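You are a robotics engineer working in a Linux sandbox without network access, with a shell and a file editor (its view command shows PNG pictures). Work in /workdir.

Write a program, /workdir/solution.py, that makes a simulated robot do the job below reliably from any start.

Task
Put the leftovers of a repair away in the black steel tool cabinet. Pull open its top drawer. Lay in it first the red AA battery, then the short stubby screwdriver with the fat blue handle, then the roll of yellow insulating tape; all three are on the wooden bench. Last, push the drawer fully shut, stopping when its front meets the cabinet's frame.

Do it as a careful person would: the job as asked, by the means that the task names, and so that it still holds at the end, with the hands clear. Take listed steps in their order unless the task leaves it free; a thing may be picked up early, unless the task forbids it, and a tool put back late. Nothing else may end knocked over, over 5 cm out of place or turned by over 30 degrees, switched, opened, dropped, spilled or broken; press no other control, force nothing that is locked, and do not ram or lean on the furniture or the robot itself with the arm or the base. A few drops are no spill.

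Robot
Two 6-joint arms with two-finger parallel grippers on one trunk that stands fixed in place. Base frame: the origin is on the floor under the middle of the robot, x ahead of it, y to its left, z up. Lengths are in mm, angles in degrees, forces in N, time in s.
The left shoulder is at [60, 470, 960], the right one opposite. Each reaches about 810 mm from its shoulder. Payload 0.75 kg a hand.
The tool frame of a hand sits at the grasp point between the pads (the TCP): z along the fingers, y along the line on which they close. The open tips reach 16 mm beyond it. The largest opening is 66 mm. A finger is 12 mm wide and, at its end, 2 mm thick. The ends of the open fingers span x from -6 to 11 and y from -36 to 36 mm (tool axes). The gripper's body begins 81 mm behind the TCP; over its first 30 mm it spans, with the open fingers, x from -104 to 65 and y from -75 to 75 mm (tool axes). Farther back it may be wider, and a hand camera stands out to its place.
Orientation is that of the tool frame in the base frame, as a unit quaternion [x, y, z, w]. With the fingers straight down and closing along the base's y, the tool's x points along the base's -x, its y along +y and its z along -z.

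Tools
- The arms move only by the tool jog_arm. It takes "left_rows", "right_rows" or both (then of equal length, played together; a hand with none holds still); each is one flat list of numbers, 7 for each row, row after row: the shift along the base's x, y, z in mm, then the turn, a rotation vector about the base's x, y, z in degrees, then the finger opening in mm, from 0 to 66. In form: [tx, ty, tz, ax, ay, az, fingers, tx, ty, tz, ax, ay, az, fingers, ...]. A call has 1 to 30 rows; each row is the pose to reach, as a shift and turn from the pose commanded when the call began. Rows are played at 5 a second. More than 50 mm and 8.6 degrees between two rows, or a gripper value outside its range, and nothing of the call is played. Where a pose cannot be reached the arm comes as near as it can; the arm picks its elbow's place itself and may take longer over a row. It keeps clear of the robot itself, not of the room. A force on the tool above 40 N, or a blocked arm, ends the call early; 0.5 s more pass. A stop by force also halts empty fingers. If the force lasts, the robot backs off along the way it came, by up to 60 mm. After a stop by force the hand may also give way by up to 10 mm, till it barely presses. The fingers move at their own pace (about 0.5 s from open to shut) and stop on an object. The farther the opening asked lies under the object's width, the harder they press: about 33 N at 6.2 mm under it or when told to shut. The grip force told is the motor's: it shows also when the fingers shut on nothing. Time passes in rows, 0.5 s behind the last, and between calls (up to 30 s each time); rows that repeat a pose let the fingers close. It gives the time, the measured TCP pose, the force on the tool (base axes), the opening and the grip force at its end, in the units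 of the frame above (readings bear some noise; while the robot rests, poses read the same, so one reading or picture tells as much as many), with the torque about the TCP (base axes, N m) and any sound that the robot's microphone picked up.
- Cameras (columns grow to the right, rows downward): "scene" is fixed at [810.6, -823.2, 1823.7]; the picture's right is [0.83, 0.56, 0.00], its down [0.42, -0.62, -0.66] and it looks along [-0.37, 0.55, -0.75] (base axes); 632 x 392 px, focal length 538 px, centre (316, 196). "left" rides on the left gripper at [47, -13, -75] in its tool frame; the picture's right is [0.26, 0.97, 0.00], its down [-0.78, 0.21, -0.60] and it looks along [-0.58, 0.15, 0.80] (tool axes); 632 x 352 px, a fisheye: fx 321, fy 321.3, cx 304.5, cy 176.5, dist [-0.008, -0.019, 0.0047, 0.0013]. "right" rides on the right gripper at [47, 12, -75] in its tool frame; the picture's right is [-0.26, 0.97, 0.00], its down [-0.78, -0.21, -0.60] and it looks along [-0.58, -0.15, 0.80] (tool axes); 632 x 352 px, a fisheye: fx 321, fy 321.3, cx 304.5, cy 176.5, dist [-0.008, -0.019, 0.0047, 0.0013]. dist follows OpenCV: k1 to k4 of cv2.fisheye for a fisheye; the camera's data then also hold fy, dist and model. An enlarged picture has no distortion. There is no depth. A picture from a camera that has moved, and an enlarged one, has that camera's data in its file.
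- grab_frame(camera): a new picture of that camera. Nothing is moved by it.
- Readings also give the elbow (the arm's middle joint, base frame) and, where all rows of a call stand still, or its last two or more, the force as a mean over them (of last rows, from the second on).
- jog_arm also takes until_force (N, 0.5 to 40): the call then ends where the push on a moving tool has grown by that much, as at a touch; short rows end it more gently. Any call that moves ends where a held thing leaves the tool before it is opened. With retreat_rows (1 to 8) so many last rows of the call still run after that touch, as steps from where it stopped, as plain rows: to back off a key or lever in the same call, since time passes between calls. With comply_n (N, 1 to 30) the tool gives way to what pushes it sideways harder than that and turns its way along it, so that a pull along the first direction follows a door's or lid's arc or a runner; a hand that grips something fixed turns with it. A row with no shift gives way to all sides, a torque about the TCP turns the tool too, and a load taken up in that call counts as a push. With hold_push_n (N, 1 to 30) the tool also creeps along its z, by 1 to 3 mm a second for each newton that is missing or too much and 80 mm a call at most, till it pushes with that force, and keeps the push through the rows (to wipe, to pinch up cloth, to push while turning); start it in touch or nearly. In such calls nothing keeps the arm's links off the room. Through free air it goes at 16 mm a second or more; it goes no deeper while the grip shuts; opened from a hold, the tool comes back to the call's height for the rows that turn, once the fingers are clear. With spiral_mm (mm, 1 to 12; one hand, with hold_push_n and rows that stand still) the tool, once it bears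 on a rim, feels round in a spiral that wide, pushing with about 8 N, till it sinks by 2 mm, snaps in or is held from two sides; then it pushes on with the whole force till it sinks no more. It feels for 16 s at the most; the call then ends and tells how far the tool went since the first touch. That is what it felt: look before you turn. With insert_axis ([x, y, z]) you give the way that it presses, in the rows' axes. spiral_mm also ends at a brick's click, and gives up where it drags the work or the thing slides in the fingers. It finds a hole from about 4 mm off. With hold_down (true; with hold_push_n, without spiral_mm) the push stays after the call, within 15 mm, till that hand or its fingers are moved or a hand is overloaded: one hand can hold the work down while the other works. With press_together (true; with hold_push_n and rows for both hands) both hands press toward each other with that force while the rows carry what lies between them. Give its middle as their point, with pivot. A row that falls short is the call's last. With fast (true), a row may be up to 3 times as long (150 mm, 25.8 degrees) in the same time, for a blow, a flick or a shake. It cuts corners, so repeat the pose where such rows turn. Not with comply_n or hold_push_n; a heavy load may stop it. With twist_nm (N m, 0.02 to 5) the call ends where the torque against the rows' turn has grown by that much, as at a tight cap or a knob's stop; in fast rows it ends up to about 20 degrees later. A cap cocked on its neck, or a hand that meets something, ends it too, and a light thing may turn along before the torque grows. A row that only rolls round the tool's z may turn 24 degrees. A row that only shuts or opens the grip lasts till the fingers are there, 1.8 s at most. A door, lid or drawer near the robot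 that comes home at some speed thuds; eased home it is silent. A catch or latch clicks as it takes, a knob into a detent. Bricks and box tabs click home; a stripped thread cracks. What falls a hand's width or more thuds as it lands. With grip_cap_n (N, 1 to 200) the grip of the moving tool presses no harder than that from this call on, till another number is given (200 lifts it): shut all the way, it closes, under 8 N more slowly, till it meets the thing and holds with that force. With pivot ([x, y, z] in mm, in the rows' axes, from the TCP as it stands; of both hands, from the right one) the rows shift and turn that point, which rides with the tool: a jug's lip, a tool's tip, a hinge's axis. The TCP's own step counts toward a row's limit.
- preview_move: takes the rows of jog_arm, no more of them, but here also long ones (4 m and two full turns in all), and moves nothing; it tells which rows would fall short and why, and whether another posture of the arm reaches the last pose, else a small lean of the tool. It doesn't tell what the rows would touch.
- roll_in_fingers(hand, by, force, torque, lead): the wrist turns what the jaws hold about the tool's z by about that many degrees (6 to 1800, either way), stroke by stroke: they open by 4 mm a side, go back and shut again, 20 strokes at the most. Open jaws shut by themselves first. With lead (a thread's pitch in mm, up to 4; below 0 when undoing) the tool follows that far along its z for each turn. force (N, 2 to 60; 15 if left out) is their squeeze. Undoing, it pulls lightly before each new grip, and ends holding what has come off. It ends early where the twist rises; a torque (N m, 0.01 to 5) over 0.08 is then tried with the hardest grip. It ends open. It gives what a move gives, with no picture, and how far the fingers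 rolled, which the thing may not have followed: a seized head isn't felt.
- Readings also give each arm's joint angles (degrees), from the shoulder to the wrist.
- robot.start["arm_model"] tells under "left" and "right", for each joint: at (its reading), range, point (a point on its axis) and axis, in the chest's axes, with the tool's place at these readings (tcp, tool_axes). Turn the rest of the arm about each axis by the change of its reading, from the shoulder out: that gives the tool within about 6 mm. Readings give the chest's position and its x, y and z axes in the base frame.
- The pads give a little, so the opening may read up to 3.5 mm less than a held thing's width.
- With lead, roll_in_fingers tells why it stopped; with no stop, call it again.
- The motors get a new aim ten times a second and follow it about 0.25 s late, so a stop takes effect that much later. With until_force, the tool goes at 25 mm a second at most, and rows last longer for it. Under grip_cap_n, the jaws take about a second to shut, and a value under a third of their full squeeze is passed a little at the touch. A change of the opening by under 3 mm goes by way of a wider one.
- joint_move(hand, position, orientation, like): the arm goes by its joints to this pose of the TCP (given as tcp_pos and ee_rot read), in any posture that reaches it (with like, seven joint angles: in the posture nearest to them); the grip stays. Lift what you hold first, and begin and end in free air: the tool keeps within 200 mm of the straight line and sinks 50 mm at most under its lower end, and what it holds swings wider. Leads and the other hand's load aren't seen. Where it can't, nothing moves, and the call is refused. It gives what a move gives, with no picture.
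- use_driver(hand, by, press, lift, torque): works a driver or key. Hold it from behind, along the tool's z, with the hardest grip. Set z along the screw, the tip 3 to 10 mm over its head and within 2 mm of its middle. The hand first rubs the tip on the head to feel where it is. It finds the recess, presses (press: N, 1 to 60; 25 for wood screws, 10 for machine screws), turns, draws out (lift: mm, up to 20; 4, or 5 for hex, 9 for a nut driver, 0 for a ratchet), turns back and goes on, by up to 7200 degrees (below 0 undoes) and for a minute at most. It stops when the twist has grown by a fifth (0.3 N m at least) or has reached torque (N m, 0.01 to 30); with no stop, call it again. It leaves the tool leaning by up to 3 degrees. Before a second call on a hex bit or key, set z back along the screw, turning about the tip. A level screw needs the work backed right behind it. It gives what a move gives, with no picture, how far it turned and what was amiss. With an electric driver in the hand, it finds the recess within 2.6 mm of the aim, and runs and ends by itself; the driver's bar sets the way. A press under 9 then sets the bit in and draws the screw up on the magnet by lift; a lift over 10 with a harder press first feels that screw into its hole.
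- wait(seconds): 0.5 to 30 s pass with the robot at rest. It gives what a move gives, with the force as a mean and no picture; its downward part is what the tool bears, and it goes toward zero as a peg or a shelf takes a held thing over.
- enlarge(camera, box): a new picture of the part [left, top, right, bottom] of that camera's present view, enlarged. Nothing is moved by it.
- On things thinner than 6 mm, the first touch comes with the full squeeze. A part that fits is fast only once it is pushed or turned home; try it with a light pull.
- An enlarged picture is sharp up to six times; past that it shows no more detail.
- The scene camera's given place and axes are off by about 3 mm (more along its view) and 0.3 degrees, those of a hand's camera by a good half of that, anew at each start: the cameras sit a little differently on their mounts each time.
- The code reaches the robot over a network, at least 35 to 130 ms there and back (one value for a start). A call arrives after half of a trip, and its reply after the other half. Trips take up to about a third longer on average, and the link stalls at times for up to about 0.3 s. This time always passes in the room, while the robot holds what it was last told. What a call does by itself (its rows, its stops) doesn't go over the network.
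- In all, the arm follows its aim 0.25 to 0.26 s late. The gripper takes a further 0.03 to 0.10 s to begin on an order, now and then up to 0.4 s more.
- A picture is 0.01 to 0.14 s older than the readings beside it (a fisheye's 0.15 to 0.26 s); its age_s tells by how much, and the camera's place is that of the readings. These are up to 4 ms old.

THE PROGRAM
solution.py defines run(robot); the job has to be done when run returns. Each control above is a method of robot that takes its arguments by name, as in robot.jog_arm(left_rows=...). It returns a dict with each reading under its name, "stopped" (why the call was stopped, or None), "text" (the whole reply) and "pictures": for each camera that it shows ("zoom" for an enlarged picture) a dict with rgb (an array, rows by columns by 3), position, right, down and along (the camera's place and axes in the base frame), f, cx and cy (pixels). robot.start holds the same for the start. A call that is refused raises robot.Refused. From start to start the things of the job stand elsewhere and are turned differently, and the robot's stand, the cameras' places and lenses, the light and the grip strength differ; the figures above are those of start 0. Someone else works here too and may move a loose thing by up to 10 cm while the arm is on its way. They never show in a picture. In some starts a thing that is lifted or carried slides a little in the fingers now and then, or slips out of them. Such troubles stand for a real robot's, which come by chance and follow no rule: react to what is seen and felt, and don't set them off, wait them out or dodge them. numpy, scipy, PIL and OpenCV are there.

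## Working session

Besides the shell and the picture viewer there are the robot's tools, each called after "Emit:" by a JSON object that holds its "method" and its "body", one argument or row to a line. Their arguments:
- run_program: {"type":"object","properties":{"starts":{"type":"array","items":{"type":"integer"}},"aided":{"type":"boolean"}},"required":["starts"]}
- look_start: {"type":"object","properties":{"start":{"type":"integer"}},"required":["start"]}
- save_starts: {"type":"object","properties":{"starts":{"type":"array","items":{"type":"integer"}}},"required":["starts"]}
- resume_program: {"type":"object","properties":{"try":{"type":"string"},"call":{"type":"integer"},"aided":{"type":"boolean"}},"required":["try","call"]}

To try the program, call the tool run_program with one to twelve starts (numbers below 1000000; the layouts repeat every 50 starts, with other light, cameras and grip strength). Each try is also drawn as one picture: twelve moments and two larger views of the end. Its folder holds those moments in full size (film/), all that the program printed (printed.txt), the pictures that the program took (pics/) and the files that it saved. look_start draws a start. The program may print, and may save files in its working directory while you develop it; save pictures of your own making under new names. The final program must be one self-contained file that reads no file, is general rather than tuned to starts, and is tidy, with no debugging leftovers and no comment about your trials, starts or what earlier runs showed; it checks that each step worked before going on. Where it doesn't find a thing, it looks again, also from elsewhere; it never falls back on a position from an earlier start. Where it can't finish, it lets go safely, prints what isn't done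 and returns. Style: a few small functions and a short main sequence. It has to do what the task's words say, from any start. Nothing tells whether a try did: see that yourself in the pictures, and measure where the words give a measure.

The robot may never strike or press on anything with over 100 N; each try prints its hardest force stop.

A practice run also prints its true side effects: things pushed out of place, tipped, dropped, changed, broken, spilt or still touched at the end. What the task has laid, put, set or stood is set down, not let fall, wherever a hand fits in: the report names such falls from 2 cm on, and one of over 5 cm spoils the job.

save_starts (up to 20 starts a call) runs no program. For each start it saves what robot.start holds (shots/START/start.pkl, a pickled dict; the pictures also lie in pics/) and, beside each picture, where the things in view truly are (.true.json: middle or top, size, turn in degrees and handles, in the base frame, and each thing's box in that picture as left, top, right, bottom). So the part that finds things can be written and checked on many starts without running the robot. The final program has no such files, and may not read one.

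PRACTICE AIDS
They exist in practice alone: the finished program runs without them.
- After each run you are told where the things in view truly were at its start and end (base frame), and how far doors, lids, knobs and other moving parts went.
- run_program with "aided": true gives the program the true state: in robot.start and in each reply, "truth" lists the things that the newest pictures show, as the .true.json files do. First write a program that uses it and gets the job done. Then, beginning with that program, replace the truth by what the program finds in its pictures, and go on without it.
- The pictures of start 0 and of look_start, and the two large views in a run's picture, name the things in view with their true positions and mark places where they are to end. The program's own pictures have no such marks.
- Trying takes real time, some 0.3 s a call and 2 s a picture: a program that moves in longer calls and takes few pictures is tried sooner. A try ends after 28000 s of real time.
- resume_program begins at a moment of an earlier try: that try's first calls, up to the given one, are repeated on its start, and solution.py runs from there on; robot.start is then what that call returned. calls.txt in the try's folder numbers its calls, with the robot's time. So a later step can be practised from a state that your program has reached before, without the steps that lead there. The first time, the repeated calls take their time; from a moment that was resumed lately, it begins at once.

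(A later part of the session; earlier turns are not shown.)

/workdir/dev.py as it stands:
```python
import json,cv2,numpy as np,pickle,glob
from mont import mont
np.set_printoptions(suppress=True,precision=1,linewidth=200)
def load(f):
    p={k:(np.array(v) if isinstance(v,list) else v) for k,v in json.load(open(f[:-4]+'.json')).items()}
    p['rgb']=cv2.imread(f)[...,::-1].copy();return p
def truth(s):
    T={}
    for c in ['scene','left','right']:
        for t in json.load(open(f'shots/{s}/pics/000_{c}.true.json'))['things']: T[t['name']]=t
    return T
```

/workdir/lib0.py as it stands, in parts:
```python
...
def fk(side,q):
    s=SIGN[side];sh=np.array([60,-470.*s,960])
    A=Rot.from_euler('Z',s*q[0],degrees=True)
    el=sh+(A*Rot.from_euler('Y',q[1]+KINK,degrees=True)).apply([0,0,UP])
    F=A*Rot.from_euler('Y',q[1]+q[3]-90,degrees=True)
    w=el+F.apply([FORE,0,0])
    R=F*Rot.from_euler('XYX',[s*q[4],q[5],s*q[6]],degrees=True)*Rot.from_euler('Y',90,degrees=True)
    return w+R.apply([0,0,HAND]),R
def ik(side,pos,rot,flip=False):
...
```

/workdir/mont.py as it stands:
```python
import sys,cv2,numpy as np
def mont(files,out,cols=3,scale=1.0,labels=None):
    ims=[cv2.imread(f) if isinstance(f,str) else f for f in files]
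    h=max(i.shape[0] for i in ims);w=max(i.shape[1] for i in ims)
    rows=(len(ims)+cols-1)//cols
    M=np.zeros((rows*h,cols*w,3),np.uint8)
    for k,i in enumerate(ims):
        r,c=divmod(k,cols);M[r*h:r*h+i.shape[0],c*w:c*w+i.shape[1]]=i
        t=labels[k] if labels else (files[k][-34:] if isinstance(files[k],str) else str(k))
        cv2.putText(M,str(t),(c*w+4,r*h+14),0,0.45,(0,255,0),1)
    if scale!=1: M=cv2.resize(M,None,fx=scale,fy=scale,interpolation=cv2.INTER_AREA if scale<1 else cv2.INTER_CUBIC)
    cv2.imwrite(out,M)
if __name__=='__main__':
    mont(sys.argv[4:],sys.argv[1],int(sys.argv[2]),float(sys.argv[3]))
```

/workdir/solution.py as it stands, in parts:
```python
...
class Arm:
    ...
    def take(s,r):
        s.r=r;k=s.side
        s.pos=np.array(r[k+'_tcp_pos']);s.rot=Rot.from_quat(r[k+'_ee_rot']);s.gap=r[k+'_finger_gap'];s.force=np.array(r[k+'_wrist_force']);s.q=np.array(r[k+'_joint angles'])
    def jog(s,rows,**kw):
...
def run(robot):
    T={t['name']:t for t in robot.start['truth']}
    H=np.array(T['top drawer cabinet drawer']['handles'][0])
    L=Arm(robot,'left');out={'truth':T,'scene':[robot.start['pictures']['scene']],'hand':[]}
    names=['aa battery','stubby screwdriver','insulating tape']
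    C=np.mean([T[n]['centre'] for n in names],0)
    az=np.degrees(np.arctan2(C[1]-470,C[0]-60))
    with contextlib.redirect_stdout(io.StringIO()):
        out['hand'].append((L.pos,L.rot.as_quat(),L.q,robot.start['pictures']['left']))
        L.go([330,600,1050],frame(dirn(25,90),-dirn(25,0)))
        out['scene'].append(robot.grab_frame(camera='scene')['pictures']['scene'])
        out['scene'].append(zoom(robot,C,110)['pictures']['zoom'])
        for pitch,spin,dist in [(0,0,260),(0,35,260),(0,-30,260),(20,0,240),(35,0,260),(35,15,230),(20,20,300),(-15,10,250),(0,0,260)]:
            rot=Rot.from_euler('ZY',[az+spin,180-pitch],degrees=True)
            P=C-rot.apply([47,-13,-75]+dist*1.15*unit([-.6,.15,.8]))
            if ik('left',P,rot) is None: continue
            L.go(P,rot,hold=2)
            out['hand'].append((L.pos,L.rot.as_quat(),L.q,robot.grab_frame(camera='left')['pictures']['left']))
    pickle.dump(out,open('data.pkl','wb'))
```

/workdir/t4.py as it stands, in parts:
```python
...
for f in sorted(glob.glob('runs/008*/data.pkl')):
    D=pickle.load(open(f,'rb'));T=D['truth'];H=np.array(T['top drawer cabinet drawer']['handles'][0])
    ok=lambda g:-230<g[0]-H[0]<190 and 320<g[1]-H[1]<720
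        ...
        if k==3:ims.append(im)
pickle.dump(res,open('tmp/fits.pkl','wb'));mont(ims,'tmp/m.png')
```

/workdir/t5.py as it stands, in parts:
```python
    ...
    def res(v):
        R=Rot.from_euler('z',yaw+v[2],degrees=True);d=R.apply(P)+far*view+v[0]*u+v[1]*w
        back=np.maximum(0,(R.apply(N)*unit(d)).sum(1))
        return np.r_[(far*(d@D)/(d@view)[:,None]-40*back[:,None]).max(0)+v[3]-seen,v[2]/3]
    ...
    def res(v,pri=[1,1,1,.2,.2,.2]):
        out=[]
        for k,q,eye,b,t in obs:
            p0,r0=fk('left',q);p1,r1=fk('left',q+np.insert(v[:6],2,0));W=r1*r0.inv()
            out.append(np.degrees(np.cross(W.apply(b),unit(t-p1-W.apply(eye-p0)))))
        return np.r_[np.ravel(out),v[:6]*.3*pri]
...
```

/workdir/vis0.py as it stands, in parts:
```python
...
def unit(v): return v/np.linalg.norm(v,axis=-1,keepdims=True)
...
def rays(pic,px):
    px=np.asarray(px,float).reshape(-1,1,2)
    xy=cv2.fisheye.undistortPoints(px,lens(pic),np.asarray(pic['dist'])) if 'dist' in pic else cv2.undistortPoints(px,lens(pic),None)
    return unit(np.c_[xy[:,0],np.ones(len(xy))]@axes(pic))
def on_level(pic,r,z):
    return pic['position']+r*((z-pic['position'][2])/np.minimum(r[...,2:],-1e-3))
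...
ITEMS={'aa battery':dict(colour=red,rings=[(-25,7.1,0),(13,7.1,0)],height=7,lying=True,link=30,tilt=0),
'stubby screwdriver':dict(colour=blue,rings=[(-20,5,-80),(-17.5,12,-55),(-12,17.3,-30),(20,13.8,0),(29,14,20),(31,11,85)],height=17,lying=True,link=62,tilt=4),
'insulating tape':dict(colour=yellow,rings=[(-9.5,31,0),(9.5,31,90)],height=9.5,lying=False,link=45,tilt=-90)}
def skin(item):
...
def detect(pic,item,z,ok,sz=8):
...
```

```bash
cd /workdir; sed -i '/^    print(.   ., /d' t5.py; python3 - <<'E'
s=open('t5.py').read()
s=s[:s.index("    e0=np")]+'''
    def res2(v,mode):
        out=[]
        for k,q,eye,b,t in obs:
            p0,r0=fk('left',q);A=Rot.from_euler('z',-q[0],degrees=True)
            if mode=='tool':W=Rot.from_rotvec(r0.apply(v[:3]),degrees=True)
            elif mode=='arm':W=Rot.from_rotvec(A.apply(v[:3]),degrees=True)
            else:W=fk('left',q+np.r_[0,0,0,0,v[:3]])[1]*r0.inv()
            p1=p0+v[3:]
            out.append(np.degrees(np.cross(W.apply(b),unit(t-p1-W.apply(eye-p0)))))
        return np.r_[np.ravel(out),v[:3]*.06,v[3:]*.03]
    print(f[9:16],'joints',(r.fun[:-6]**2).sum().round(1),end=' ')
    for mode in['tool','arm','wrist']:
        r=least_squares(res2,np.zeros(6),loss='soft_l1',f_scale=.4,args=(mode,));print(mode,(r.fun[:-6]**2).sum().round(1),r.x,end=' ')
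    print()
'''
open('t6.py','w').write(s)
E
python3 t6.py
```

```text
start0/ joints 1.8 tool 34.3 [-0.6  1.2  4.1 -6.   6.  -2. ] arm 19.7 [-4.7  1.3 -3.8  2.6 15.1  3.8] wrist 7.9 [ 3.   1.6 -3.9 -0.2  9.4  1.1] 
start1/ joints 2.4 tool 188.0 [ -2.8   1.    2.9  -6.5 -20.9  -4.5] arm 32.5 [-9.9 -4.1 -3.8 -2.1 19.5  0.8] wrist 8.5 [ 7.1 -2.1 -4.1 -3.2  8.3  1.5] 
start14 joints 0.9 tool 7.4 [ -2.4   0.4   3.4  -3.  -23.8   2.1] arm 4.4 [-3.2 -5.6 -3.5 -8.7  1.5 -4.2] wrist 0.4 [ 3.  -3.8 -4.1 -5.3 -0.9  0.2] 
start2/ joints 0.5 tool 68.9 [ 0.2  2.4  1.6 11.6  5.9  4.8] arm 12.5 [ 6.2 -0.  -1.2 -0.3 -7.1 -4.1] wrist 2.3 [-5.9 -0.9 -2.  -4.2 -4.6 -3.9] 
start7/ joints 0.9 tool 54.3 [ 1.6  1.2  3.8  2.8 16.7 11.8] arm 6.2 [ 4.6  2.7 -3.5  3.2 -2.6 -0.5] wrist 5.9 [-5.   1.  -3.1 -0.8 -1.2 -2.2] 
start8/ joints 0.4 tool 0.8 [ 5.4  3.7 -3.7  0.  28.6  0. ] arm 0.4 [-4.9  2.7  0.9  8.9 18.7 -1. ] wrist 0.4 [ 2.6  2.9 -0.7  6.3 13.3 -1.3] 
```

```bash
cd /workdir; python3 - <<'E'
s=open('t5.py').read()
s=s[:s.index("    e0=np")]+'''
    import itertools,time
    from lib0 import ik
    t0=time.time()
    qlay=ik('left',np.array([400,-150,755.]),Rot.from_euler('ZY',[-61,140],degrees=True))
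    print(f[9:16],'items',r.x,fk('left',qlay+np.insert(r.x,2,0))[0]-fk('left',qlay)[0])
    sift=cv2.SIFT_create(contrastThreshold=.02)
    for sel in [range(len(D['hand'])),[0,2,3,4,5]]:
        V=[]
        for k in sel:
            pos,qt,q,p=D['hand'][k];kp,de=sift.detectAndCompute(cv2.cvtColor(p['rgb'],cv2.COLOR_RGB2GRAY),None)
            R=Rot.from_quat(qt);V.append((ik('left',pos,R),R.inv().apply(p['position']-pos),R.inv().apply(rays(p,[x.pt for x in kp])),de))
        M=[]
        for i,j in itertools.combinations(range(len(V)),2):
            for a,b in cv2.BFMatcher().knnMatch(V[i][3],V[j][3],k=2):
                ra,rb=V[i][2][a.queryIdx],V[j][2][a.trainIdx]
                if a.distance<.7*b.distance and ra@rb<.9998:M.append((i,j,ra,rb))
        I,J,A,B=map(np.array,zip(*M))
        def res3(v):
            P=[fk('left',x[0]+np.r_[0,v[0],0,v[1:]]) for x in V]
            R=Rot.concatenate([x[1] for x in P]);E=np.array([x[0] for x in P])+R.apply([x[1] for x in V])
            a,b,t=R[I].apply(A),R[J].apply(B),unit(E[I]-E[J])
            e=np.degrees((np.cross(a,t)*b).sum(1)/np.sqrt((np.cross(a,t)**2+np.cross(b,t)**2).sum(1)))
            return np.r_[e,v*[.15,.15,.02,.04,.02]]
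        v=np.zeros(5)
        for sc in [2,.5,.15]: rr=least_squares(res3,v,loss='cauchy',f_scale=sc);v=rr.x
        r1=least_squares(lambda a:res(np.r_[a,v])[:-6],[0.],loss='soft_l1',f_scale=.4);w=np.r_[r1.x,v]
        print('    sift',len(M),(abs(rr.fun)<.3).sum(),w,'item err',np.median(np.linalg.norm(r1.fun.reshape(-1,3),axis=1)).round(2),fk('left',qlay+np.insert(w,2,0))[0]-fk('left',qlay)[0],round(time.time()-t0,1))
'''
open('t6.py','w').write(s)
E
python3 t6.py
```

```text
start0/ items [-1.5 -0.1  0.2  2.   1.4 -4.9] [11.1 10.8 -2.6]
    sift 1823 1098 [-1.1  0.1  0.4  2.1  1.9 -4.2] item err 1.36 [ 4.9 11.1 -8.1] 0.7
    sift 343 210 [-1.  -0.1  0.3  2.   1.8 -3.9] item err 0.92 [ 5.2  9.8 -4.6] 1.0
start1/ items [-1.8 -0.8  0.8  4.8 -0.6 -5. ] [13.1  6.4  5.7]
    sift 1428 1000 [-2.1 -0.3 -0.2  4.9 -0.6 -5.1] item err 1.13 [17.6  5.7  6.8] 0.7
    sift 234 144 [-2.1 -0.4 -0.2  4.9 -0.4 -5.2] item err 1.1 [17.3  5.6  7.5] 1.2
start14 items [ 0.1 -0.6  0.5  1.9 -1.6 -4. ] [-1.3 -5.5  7.6]
    sift 1241 681 [-0.6  0.5  0.1  2.2 -2.7 -4.8] item err 0.59 [ 6.  -2.4 -0.2] 0.7
    sift 297 89 [ -0.3   2.8 -20.5   1.5   8.4   0.2] item err 15.74 [ 23.5 -39.9  98.1] 1.2
start2/ items [ 1.6  0.   0.3 -4.3 -0.2 -0.7] [-11.2  -5.1  -1.5]
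    sift 1238 715 [ 1.6  0.3 -0.5 -4.5  0.2 -0.9] item err 0.55 [-10.2  -6.6   0.3] 0.7
    sift 346 148 [ 1.6  0.2 -0.4 -4.5  0.2 -1. ] item err 0.5 [-10.2  -6.5   0.6] 1.2
start7/ items [ 1.4  0.6 -0.3 -3.7  0.7 -1.9] [-11.1  -2.7  -7.2]
    sift 1533 809 [ 1.5  0.  -0.8 -3.6  1.3 -2.2] item err 0.88 [-10.5  -5.7   2.5] 0.8
    sift 315 151 [ 1.5  0.1 -0.8 -3.6  1.2 -2. ] item err 0.85 [-10.4  -5.5   1.4] 1.3
start8/ items [-1.2  0.4 -0.5  0.7  2.3  0.4] [ 9.4 11.7 -6.7]
    sift 1553 1100 [-0.9  0.4 -0.4  0.7  2.9  1.7] item err 0.79 [ 5.1 10.9 -7.5] 0.7
    sift 258 175 [-1.  -0.2  0.3  0.6  2.1  1.8] item err 0.67 [ 6.4 11.2 -4.7] 1.0
```

```bash
cd /workdir; cat > t7.py <<'E'
from dev import *
from vis0 import *
def samp(p,P):
    X=P-p['position'];a=X@p['along']
    return cv2.remap(p['rgb'][...,::-1].copy(),(p['cx']-.5+p['f']*(X@p['right'])/a).astype('f4'),(p['cy']-.5+p['f']*(X@p['down'])/a).astype('f4'),1)
ims=[];L=[]
for s in [13,1,0,8,5,7,6,10,11,4]:
    T=truth(s);H=np.array(T['top drawer cabinet drawer']['handles'][0]);p=load(f'shots/{s}/pics/000_scene.png')
    t=np.array(T['insulating tape']['centre'])
    F,m=detect(p,ITEMS['insulating tape'],850,lambda g:np.linalg.norm(g-t)<60,.3);b=F[0][0][:3]-t;b[2]=0
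    X,Y=np.meshgrid(np.arange(-40,80,1/3),np.arange(400,220,-1/3))
    im=samp(p,np.stack([X+H[0],Y+H[1],X*0+795],-1)+b);im=(255*(im/255)**.55).astype('u1')
    for i in range(-40,80,10):
        if i%20==0:cv2.putText(im,str(i),((i+40)*3,530),0,.4,(0,255,255))
        for j in range(220,400,20):cv2.circle(im,((i+40)*3,(400-j)*3),1,(0,255,0),-1);cv2.putText(im,str(j),(0,(400-j)*3),0,.4,(0,255,255))
    c=p['position']-[H[0]+36,H[1]+300,795];ims.append(im);L.append(f'{s} slope {c[0]/c[2]:.2f} {c[1]/c[2]:.2f}')
mont(ims,'tmp/m.png',5,1,L)
p=load('runs/006_start6/pics/051_zoom.png');p2=load('runs/006_start6/pics/052_zoom.png');p3=load('runs/006_start6/pics/054_zoom.png')
O=np.array([393,-165,0])
mid=(on_level(p3,rays(p3,[188,214]),744)+on_level(p3,rays(p3,[456,164]),744))[0]/2;b=mid-[556,55,744];print('bias',b)
for n,pp,uv,z in[('cap',p3,[188,214],744),('tip',p3,[456,164],744),('floor corner',p,[327,196],738),('side top',p,[305,129],785),('side top',p,[305,129],790),('panel top rear',p,[287,92],800),('panel top front',p,[260,96],800),('handle front',p,[197,149],795),('handle rear',p,[268,137],795)]:
    print(n,on_level(pp,rays(pp,uv),z)[0]-b-O)
E
python3 t7.py
```

```text
bias [7.4 0.8 0. ]
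cap [ 98.6 220.9 744. ]
tip [227.4 219.1 744. ]
floor corner [ 63.4 299.5 738. ]
side top [ 53.  301.9 785. ]
side top [ 51.8 297.4 790. ]
panel top rear [ 47.2 312.9 800. ]
panel top front [ 34.6 313.5 800. ]
handle front [  0. 293. 795.]
handle rear [ 33.  292.3 795. ]
```

View /workdir/tmp/m.png

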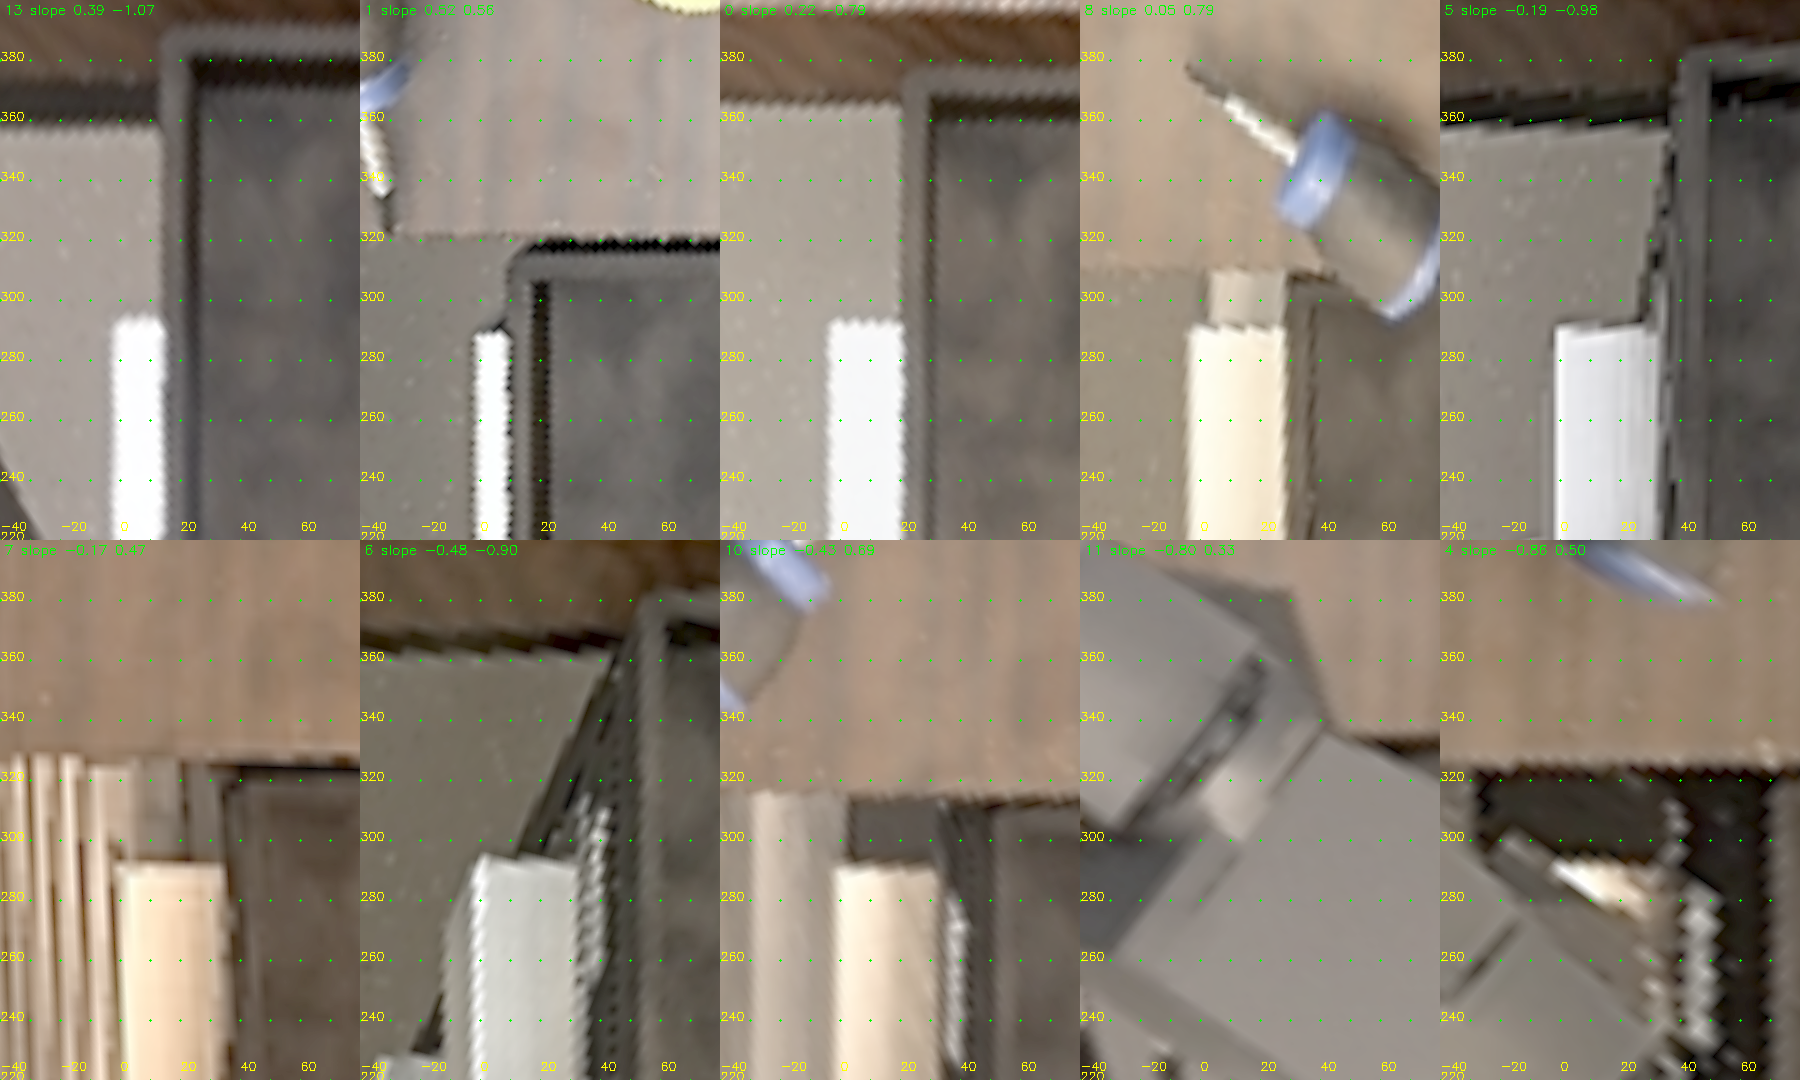

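```bash
cd /workdir; cat > main.py <<'E'
"""Put the battery, the stubby screwdriver and the tape away in the tool cabinet's top drawer.

The right arm works the drawer, the left one looks and carries. Units are mm, degrees and N.
A hand pose is (x, y, z, spin, roll, pitch): with no roll or pitch the fingers point down,
and spin is the heading of the hand's camera. A place is (x, y, z, heading).
"""
from dataclasses import dataclass
from itertools import combinations, product

import cv2
import numpy as np
from scipy.optimize import least_squares
from scipy.spatial import cKDTree
from scipy.spatial.transform import Rotation as Rot

# Furniture. The cabinet's frame lies on the floor under the middle of the shut pull's lip.
BENCH_TOP, CABINET_TOP, PULL_TOP, DRAWER_FLOOR = 850, 838, 795, 738
PULL_DEPTH, PULL_HEIGHT, PULL_END = 32, 24, 292
DRAWER_FRONT, DRAWER_SIDE, DRAWER_TRAVEL = 55, 299, 415
BENCH_FRONT, BENCH_SIDE = -198, 350

# Robot. PLAY is how far each joint's aim leads it while it turns back, and forth.
UPPER_ARM, FOREARM, HAND, STRETCH, TRUNK_FRONT = 305.9, 300, 200, 602, 175
PLAY = np.array([[-.2, -1.8, -1.2, -.2, -.4, -.2], [.2, -.3, 0, .2, .4, .2]])
FINGERTIPS, OPEN = np.array([2, 0, 16]), 66


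class Unfinished(Exception):
    """A step of the job could not be done."""


@dataclass(eq=False)
class Item:
    name: str
    colour: object  # tells its coloured pixels from red, green and blue
    rings: list     # its coloured skin: (place on axis, radius, normal's lean, always shows)
    dip: float      # of its axis, as it lies
    spine: list     # its bulk: balls along its heading, as (place, radius)
    height: float   # of the gripped point over what it lies on
    width: float
    opening: float
    run_in: float   # how far the fingers come in level, where they only just fit round it


ITEMS = [
    Item("battery",
         lambda r, g, b: (r > 1.75 * g) & (r > 1.6 * b) & (r > g + 35) & (g - b < .2 * (r - b)),
         [(-19, 7.1, 0, 1), (19, 7.1, 0, 1)],
         0, [(-24, 7), (-12, 7), (0, 7), (12, 7), (24, 7)], 7, 14, 36, 0),
    Item("screwdriver",
         lambda r, g, b: (b > 1.22 * r) & (b > 1.13 * g) & (b > r + 15) & (g - r < .5 * (b - r)),
         [(-20, 5, -80, 0), (-17.5, 12, -55, 0), (-12, 17.3, -30, 0),
          (20, 13.8, 0, 1), (29, 14, 20, 1), (31, 11, 85, 1)],
         4, [(-3, 18), (18, 15), (42, 4), (57, 4), (72, 4)], 17, 32, 58, 0),
    Item("tape",
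         lambda r, g, b: (g > 50) & ((g - b) / g - abs(r - g) / np.maximum(r, g) > .25),
         [(-9.5, 31, 0, 1), (9.5, 31, 0, 1), (9.5, 31, 90, 0)],
         -90, [(0, 31)], 9.5, 61, OPEN, 28),
]


# ---------------------------------------------------------------- geometry

def unit(v):
    return v / np.linalg.norm(v, axis=-1, keepdims=True)


def wrap(angle):
    return (angle + 180) % 360 - 180


def heading(v):
    return np.degrees(np.arctan2(v[..., 1], v[..., 0]))


def grid(*ranges):
    return np.stack(np.meshgrid(*ranges, indexing="ij"), -1).reshape(-1, len(ranges)).astype(float)


def turned(points, angle):
    """Points turned about the vertical; many angles give as many sets of points."""
    return np.asarray(points) @ Rot.from_euler("z", -angle, degrees=True).as_matrix()


def to_base(place, points):
    origin = place[:3] if place.ndim == 1 else place[:, None, :3]
    return turned(points, place[..., 3]) + origin


def to_local(place, points):
    return turned(points - place[:3], -place[3])


def attitude(pose):
    return Rot.from_euler("ZXY", pose[..., 3:] * [1, 1, -1] + [0, 0, 180], degrees=True)


def backed_off(pose, back, up):
    return np.r_[to_base(pose, [-back, 0, up]), pose[3:]]


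# ---------------------------------------------------------------- arms

class Arm:
    """Moves an arm by true poses, making up for its joints' offsets and play."""

    def __init__(self, robot, side):
        self.robot, self.side = robot, side
        self.shoulder = np.array([60, 470 if side == "left" else -470, 960])
        self.offsets, self.lead, self.opening = np.zeros(6), PLAY.mean(0), OPEN
        self.read(robot.start)

    def read(self, reply):
        self.gap = reply[self.side + "_finger_gap"]
        self.force = np.array(reply[self.side + "_wrist_force"])
        self.joints = self.inverse(np.array(reply[self.side + "_tcp_pos"]),
                                   Rot.from_quat(reply[self.side + "_ee_rot"]), STRETCH + 3.8)

    def forward(self, q):
        upper = Rot.from_euler("ZY", q[:2], degrees=True)
        fore = upper * Rot.from_euler("Y", q[2] - 90, degrees=True)
        rot = fore * Rot.from_euler("XYX", q[3:], degrees=True) * Rot.from_euler("Y", np.pi / 2)
        links = upper.apply([0, 0, UPPER_ARM]) + fore.apply([FOREARM, 0, 0]) + rot.apply([0, 0, HAND])
        return self.shoulder + links, rot

    def wrist(self, position, rot):
        return position - rot.apply([0, 0, HAND]) - self.shoulder

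    def inverse(self, position, rot, stretch=STRETCH):
        """Joint angles for one pose or many; beyond the arm's stretch, the nearest."""
        wrist = self.wrist(position, rot)
        far = np.minimum(np.linalg.norm(wrist, axis=-1), stretch)
        bend = np.arccos((far**2 - UPPER_ARM**2 - FOREARM**2) / (2 * UPPER_ARM * FOREARM))
        lean = np.arccos(unit(wrist)[..., 2]) - np.arcsin(FOREARM * np.sin(bend) / far)
        swing = np.radians(heading(wrist))
        fore = Rot.from_euler("ZY", np.stack([swing, lean + bend - np.pi / 2], -1))
        rest = (fore.inv() * rot * Rot.from_euler("Y", -np.pi / 2)).as_euler("XYX")
        return np.degrees(np.concatenate([np.stack([swing, lean, bend], -1), rest], -1))

    @property
    def pose(self):
        position, rot = self.forward(self.joints + self.offsets)
        spin, roll, pitch = rot.as_euler("ZXY", degrees=True)
        return np.r_[position, self.joints[0] + wrap(spin - self.joints[0]), roll, wrap(180 - pitch)]

    def jog(self, rows):
        reply = self.robot.jog_arm(**{self.side + "_rows": np.ravel(rows).astype(float).tolist()})
        self.read(reply)
        return not reply["stopped"]

    def play(self, poses):
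        """Pass through the poses in one call; False if it was stopped."""
        before, rows = self.joints, []
        origin, facing = self.forward(before + self.lead)
        for pose in poses:
            joints = self.inverse(pose[:3], attitude(pose)) - self.offsets
            self.lead = np.clip(self.lead + 4 * (joints - before), *PLAY)
            position, rot = self.forward(joints + self.lead)
            rows.append([*position - origin, *(rot * facing.inv()).as_rotvec(degrees=True), self.opening])
            before = joints
        return self.jog(rows)

    def move(self, *goals, step=25):
        """Go through the goals on straight lines; False if the arm was stopped."""
        poses = [self.pose]
        for goal in goals:
            way = goal - poses[-1]
            count = max(np.linalg.norm(way[:3]) / step, np.abs(way[3:]).sum() / 5)
            poses += list(np.linspace(poses[-1], goal, int(count) + 2)[1:])
        return all(self.play(poses[i:i + 30]) for i in range(1, len(poses), 30))

    def settle(self, goal, step=12):
        for _ in range(5):
            if not self.move(goal, step=step) or np.abs(self.pose - goal).max() < 1.5:
                break

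    def rise(self, level):
        if self.pose[2] < level:
            self.move(backed_off(self.pose, 0, level - self.pose[2]), step=15)

    def grip(self, opening):
        self.opening = opening
        self.jog([[0, 0, 0, 0, 0, 0, opening]] * 3)

    def feel(self, start, way, step=3):
        """Creep from start along way till the hand stalls or is pushed back; False if it never is."""
        along, gone, push = unit(np.array(way, float)), [], []
        while not gone or gone[-1] < np.linalg.norm(way):
            gone.append((self.pose - start)[:3] @ along)
            push.append(-self.force @ along)
            if len(gone) > 3 and (gone[-1] - gone[-3] < .5 * step or push[-1] - push[-3] > 12):
                return True
            if not self.play([start + np.r_[along * (gone[-1] + step), 0, 0, 0]]):
                return True
        return False

    def mounted(self, picture, offsets):
        """A picture of this hand, with its camera where those joint offsets put it."""
        position, rot = self.forward(picture["joints"] + offsets)
        eye, right, down, along = rot.apply(picture["mount"])
        return dict(picture, position=position + eye, right=right, down=down, along=along)

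    def look(self, at=None, radius=0):
        self.read(self.robot.wait(seconds=.5))
        picture = photograph(self.robot, self.side)
        position, rot = self.forward(self.joints)
        mount = rot.inv().apply([picture["position"] - position, *axes(picture)])
        picture = self.mounted(dict(picture, joints=self.joints, mount=mount), self.offsets)
        return picture if at is None else enlarged(self.robot, self.side, picture, at, radius)


# ---------------------------------------------------------------- cameras

def photograph(robot, camera):
    return robot.grab_frame(camera=camera)["pictures"][camera]


def enlarged(robot, camera, picture, at, radius):
    """A sharper picture of what lies round a point in that camera's present picture."""
    size = np.array(picture["rgb"].shape[1::-1])
    half = max(30, picture["f"] * radius / np.linalg.norm(at - picture["position"]))
    middle = np.clip(project(picture, at), 0, size)
    box = np.clip([middle - half, middle + half], 0, size).astype(int).ravel().tolist()
    zoom = robot.enlarge(camera=camera, box=box)["pictures"]["zoom"]
    return dict(zoom, **{key: picture[key] for key in ("position", "right", "down", "along")})


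def axes(picture):
    return np.array([picture["right"], picture["down"], picture["along"]])


def lens(picture):
    """Angles off the camera's axis, and how many pixels from the centre they show."""
    angle = np.linspace(0, 1.4, 500)
    if "dist" in picture:
        return angle, picture["f"] * angle * np.polyval([*picture["dist"][::-1], 1], angle**2)
    return angle, picture["f"] * np.tan(angle)


def project(picture, points):
    ray = unit((points - picture["position"]) @ axes(picture).T)
    out = np.interp(np.arccos(ray[..., 2:]), *lens(picture))
    return unit(ray[..., :2] + 1e-9) * out + [picture["cx"] - .5, picture["cy"] - .5]


def rays(picture, pixels):
    off = np.reshape(pixels, (-1, 2)) - np.array([picture["cx"] - .5, picture["cy"] - .5]) + 1e-9
    angle = np.interp(np.linalg.norm(off, axis=1, keepdims=True), *lens(picture)[::-1])
    return np.c_[unit(off) * np.sin(angle), np.cos(angle)] @ axes(picture)


def on_level(picture, ray, level):
    return picture["position"] + ray * (level - picture["position"][2]) / min(ray[2], -1e-3)


def past_fingers(picture, points):
    """Which points a hand's camera sees between or beyond its open fingers."""
    eye = picture["mount"][0]
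    ray = (points - picture["position"]) @ axes(picture).T @ picture["mount"][1:]
    crossing = eye - ray * eye[0] / np.minimum(ray[..., :1], -1e-3)
    return (crossing[..., 2] > 30) | (abs(crossing[..., 1] - eye[1] / 4) < 23)


def colours(pictures, points):
    """The brightest colour that the pictures show at each point, or NaN where none shows it."""
    found = np.full(points.shape, np.nan)
    for picture in pictures:
        pixel = np.rint(project(picture, points)).astype(int)
        seen = ((pixel >= 0) & (pixel < picture["rgb"].shape[1::-1])).all(-1)
        if "mount" in picture:
            seen &= past_fingers(picture, points)
        smooth = cv2.GaussianBlur(picture["rgb"], (3, 3), .7)
        found[seen] = np.fmax(found[seen], smooth[pixel[seen][:, 1], pixel[seen][:, 0]])
    return found


# ---------------------------------------------------------------- finding things

def contrast(pictures, places, line, lights, darks):
    """For each place, how much brighter one side of a line in its frame is than the other."""
    def shade(shift):
        return np.log(8 + colours(pictures, to_base(places, line + shift)).mean(-1))
    rise = np.min([shade(s) for s in lights], 0) - np.max([shade(s) for s in darks], 0)
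    return np.nansum(np.tanh(rise), 1) / (np.isfinite(rise).sum(1) + len(line) / 4)


def pull_score(pictures, places, rim=True):
    """How well each place fits the bright pull with the dark cabinet behind it."""
    behind = rim & (pictures[0]["position"][0] > places[:, 0] + PULL_DEPTH)
    places = places + np.outer(np.where(behind, CABINET_TOP, PULL_TOP), [0, 0, 1, 0])
    return contrast(pictures, places, grid([PULL_DEPTH], range(-200, 281, 12), [0]),
                    [[-3, 0, 0]], grid([3, 28, 52], [0], [0]))


def side_score(pictures, places):
    """How well each place fits the pull's left end and the bench's edge beside the cabinet."""
    edge = grid(range(60, 300, 12), [BENCH_SIDE], [BENCH_TOP])
    end = grid(range(2, 26, 4), [PULL_END], [PULL_TOP])
    return (contrast(pictures, places, edge, grid([0], [4, 20], [0]), grid([0], [-4, -30, -70], [0]))
            + contrast(pictures, places, edge, [[0, 15, 0]], [[0, -25, 0]])
            + contrast(pictures, places, end, [[0, -4, 0]], [[0, 4, 0]]) / 2)


def find_cabinet(pictures, near, span, turn):
    """The shut cabinet's place, within span and turn of near, or None."""
    place = near
    for share in (1, .3, .08):
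        shifts, turns = np.linspace(-span, span, 161) * share, np.linspace(-turn, turn, 25) * share
        places = place + grid(shifts, [0], [0], turns)
        place = places[pull_score(pictures, places).argmax()]
        places = place + np.outer(shifts, np.r_[turned([0, 1, 0], place[3]), 0])
        place = places[side_score(pictures, places).argmax()]
    sure = pull_score(pictures, place[None]) > .3 and side_score(pictures, place[None]) > .4
    return place if sure else None


def find_slide(pictures, cabinet, near):
    """How far the drawer is out, within 60 mm of near, or None."""
    slides = near + np.arange(-60, 60, .5)
    score = pull_score(pictures, cabinet - np.outer(slides, np.r_[turned([1, 0, 0], cabinet[3]), 0]), False)
    return slides[score.argmax()] if score.max() > .3 else None


def outlines(picture, item, level, allowed):
    """The rays round each group of patches in the item's colour that lie where allowed."""
    smooth = cv2.GaussianBlur(picture["rgb"].astype(np.float32), (3, 3), .7) + 1
    mask = item.colour(*cv2.split(smooth)).astype(np.uint8)
    patches = []
    for contour in cv2.findContours(mask, cv2.RETR_EXTERNAL, cv2.CHAIN_APPROX_NONE)[0]:
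        outline = rays(picture, contour)
        spot = on_level(picture, outline.mean(0), level)
        scale = np.linalg.norm(spot - picture["position"]) / picture["f"]
        if len(contour) > 4 and (cv2.contourArea(contour) + len(contour) / 2) * scale**2 > 12 and allowed(spot):
            patches.append((spot, outline))
    link = np.ptp([ring[0] for ring in item.rings]) + 10
    groups = {tuple(i for i, (other, _) in enumerate(patches) if np.linalg.norm(other - spot) < link)
              for spot, _ in patches}
    return [np.vstack([patches[i][1] for i in group]) for group in groups]


def skin(item):
    """Points of the item's coloured skin, their normals, and which of them always show."""
    along, radius, lean, sure = np.repeat(item.rings, 60, 0).T
    angle, lean = np.radians(6 * np.arange(len(along))), np.radians(lean)
    ring = np.c_[np.cos(angle), np.sin(angle)]
    dip = Rot.from_euler("y", item.dip, degrees=True)
    return (dip.apply(np.c_[along, radius[:, None] * ring]),
            dip.apply(np.c_[np.sin(lean), np.cos(lean)[:, None] * ring]), sure > 0)


def fit(picture, item, outline, level, known_heading):
    """Match the item's shape to an outline's extent in 24 directions; gives (misfit in mm, place)."""
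    eye, view = picture["position"], unit(outline.mean(0))
    spot = on_level(picture, view, level)
    far = np.linalg.norm(spot - eye)
    across = Rot.from_rotvec(np.outer(np.arange(0, 360, 15), view), degrees=True).apply(
        unit(np.cross(view, picture["down"])))
    points, normals, sure = skin(item)
    if known_heading is None:
        sure[:] = True

    def extent(ray):
        return far * (ray @ across.T) / (ray @ view)[:, None]

    def misfit(v):
        ray = to_base(v[:4], points) - eye
        averted = np.maximum(0, (turned(normals, v[3]) * unit(ray)).sum(1, keepdims=True))
        model = extent(ray) - 40 * averted + v[4] * far / picture["f"]
        astray = 0 if known_heading is None else v[3] - known_heading
        return np.r_[np.clip(seen, model[sure].max(0), model.max(0)) - seen,
                     .3 * (v[2] - level), .25 * astray, 1.5 * v[4]]

    seen = extent(outline).max(0)
    headings = range(0, 360, 60) if known_heading is None else [known_heading]
    best = min((least_squares(misfit, np.r_[spot, h, 0], max_nfev=25) for h in headings),
               key=lambda result: result.cost)
    return np.sqrt(best.cost / 12), best.x[:4]


def detect(picture, item, surface, allowed, known_heading=None):
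    """The item's place on a surface, or None where the picture does not show it whole."""
    level = surface + item.height
    known_heading = known_heading if len(item.spine) > 1 else 0
    fits = [fit(picture, item, outline, level, known_heading)
            for outline in outlines(picture, item, level, allowed)]
    error, place = min(fits, key=lambda f: f[0], default=(np.inf, None))
    return place if error < 1.3 else None


def around(place, radius):
    return lambda spot: np.linalg.norm(spot[:2] - place[:2]) < radius


def matches(views):
    """Features that two views share, as (one view's index, the other's, pixels, pixels)."""
    sift = cv2.SIFT_create(contrastThreshold=.02)
    features = [sift.detectAndCompute(cv2.cvtColor(view["rgb"], cv2.COLOR_RGB2GRAY), None) for view in views]
    for (i, (these, a)), (j, (those, b)) in combinations(enumerate(features), 2):
        found = cv2.BFMatcher().knnMatch(a, b, k=2) if min(len(these), len(those)) > 1 else []
        pairs = np.reshape([these[m.queryIdx].pt + those[m.trainIdx].pt
                            for m, rival in found if m.distance < .7 * rival.distance], (-1, 4))
        pairs = pairs[np.linalg.norm(pairs[:, :2] - pairs[:, 2:], axis=1) > 8]
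        yield i, j, pairs[:, :2], pairs[:, 2:]


def calibrate(arm, views, landmarks):
    """The arm's joint offsets and the scene camera's shift that make all their views agree."""
    shared, sightings = list(matches(views)), []
    for (i, view), (item, place) in product(enumerate(views), landmarks.items()):
        seen = detect(view, item, BENCH_TOP, around(place, 80), place[3])
        if seen is not None:
            sightings.append((i, project(view, seen[:3]), place[:3]))

    def misfit(v):
        now = [arm.mounted(view, v[:6]) for view in views]
        errors = [v * [.08, .2, .2, .02, .04, .02, .02, .02]]
        for i, j, these, those in shared:
            base = now[i]["position"] - now[j]["position"]
            a, b = np.cross(rays(now[i], these), base), rays(now[j], those)
            errors.append(np.degrees((a * b).sum(1) / np.sqrt((a**2 + np.cross(b, base)**2).sum(1) + 1)))
        for i, pixel, point in sightings:
            errors += [.08 * (project(now[i], point + [v[6], v[7], 0]) - pixel)] * 6
        return np.concatenate(errors)

    v = np.zeros(8)
    for scale in (2, .5, .15):
        v = least_squares(misfit, v, loss="cauchy", f_scale=scale,
                          bounds=np.outer([-1, 1], [4, 2, 2, 10, 8, 10, 25, 25])).x
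    return v[:6], np.r_[v[6:], 0]


# ---------------------------------------------------------------- choosing hand poses

def hand_balls(opening):
    """The left hand's bulk as balls (x, y, z, radius) in the tool frame."""
    half = opening / 2
    side = np.array([(2, half, 11, 5), (2, half, 0, 9), (-6, half + 6, -15, 8), (9, half + 6, -15, 8),
                     (-13, half + 14, -35, 10), (12, half + 14, -35, 10), (-18, half + 17, -58, 12),
                     (20, half + 17, -58, 12), (-10, 57, -90, 16), (10, 57, -90, 16)])
    middle = [(53, -14, -84, 12), (0, 0, -110, 36), (0, 0, -155, 36), (0, 0, -200, 36), (-78, 0, -125, 36)]
    return np.vstack([side, side * [1, -1, 1, 1], middle])


def item_balls(item):
    return np.array([(along, 0, 0, radius) for along, radius in item.spine])


def holding(item, spots, angles):
    """The hand poses at those angles that hold the item at those spots, fingertips on the surface."""
    poses = np.c_[np.broadcast_to(spots, angles.shape), angles]
    rot, (roll, pitch) = attitude(poses), np.abs(np.sin(np.radians(angles[:, 1:]))).T
    fingers = rot.apply([0, 0, 1])
    depth = (item.height - 5 * pitch - item.width / 2 * roll) / -fingers[:, 2]
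    poses[:, :3] += fingers * depth[:, None] - rot.apply(FINGERTIPS)
    return poses


def strain(arm, poses):
    """How far each pose lies beyond the arm's reach or its wrist's easy range."""
    rot = attitude(poses)
    joints = np.abs(arm.inverse(poses[:, :3], rot))
    excess = [np.linalg.norm(arm.wrist(poses[:, :3], rot), axis=1) - STRETCH + 3,
              joints[:, 3] - 70, 20 - joints[:, 4], joints[:, 5] - 150]
    return np.maximum(excess, 0).sum(0)


def crowding(centres, radii, points, blocks):
    """How far each set of balls lacks a margin of 18 mm to loose points and to furniture."""
    room = cKDTree(points).query(centres, distance_upper_bound=60)[0]
    for frame, low, high in blocks:
        local = to_local(frame, centres)
        room = np.minimum(room, np.linalg.norm(local - np.clip(local, low, high), axis=-1))
    return np.maximum(18 - (room - radii).min(1), 0)


def hand_crowding(poses, opening, points, blocks=()):
    balls = hand_balls(opening)
    centres = poses[:, None, :3] + balls[:, :3] @ attitude(poses).inv().as_matrix()
    return crowding(centres, balls[:, 3], points, blocks)


def bulk(item, place):
    """Points over the item's surface."""
    shell = unit(grid([-1, -.4, .4, 1], [-1, -.4, .4, 1], [0, 1]))
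    return to_base(place, np.vstack([ball[:3] + shell * np.minimum(ball[3], [99, 99, item.height])
                                     for ball in item_balls(item)]))


# ---------------------------------------------------------------- the job

class Job:
    def __init__(self, robot):
        self.robot, self.left, self.right = robot, Arm(robot, "left"), Arm(robot, "right")
        self.scene_shift = np.zeros(3)
        self.cabinet = self.drawer = self.slide = self.contents = self.hooked = None
        self.on_bench = {}

    # Looking.

    def scene(self, at=None, radius=0):
        picture = photograph(self.robot, "scene")
        picture = dict(picture, position=picture["position"] + self.scene_shift)
        return picture if at is None else enlarged(self.robot, "scene", picture, at, radius)

    def stand_aside(self, arm):
        out = np.sign(arm.shoulder[1])
        arm.rise(BENCH_TOP + 80)
        arm.move(np.r_[arm.shoulder + [280, 120 * out, 70], 0, 0, 0])

    def view(self, target, far, spin=0, roll=0, pitch=0):
        """Point the left hand's camera at a target from that far away."""
        pose = np.r_[target, heading(target - self.left.shoulder) + spin, roll, pitch]
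        pose[:3] -= attitude(pose).apply([47, -13, -75] + far * np.array([-.5, .14, .85]))
        self.left.move(pose)

    def pan(self, spins):
        """Pictures from over the drawer's left side."""
        self.left.opening, pictures = OPEN, []
        stand = to_base(self.cabinet, [TRUNK_FRONT + 210 - self.cabinet[0], 320, BENCH_TOP + 80])
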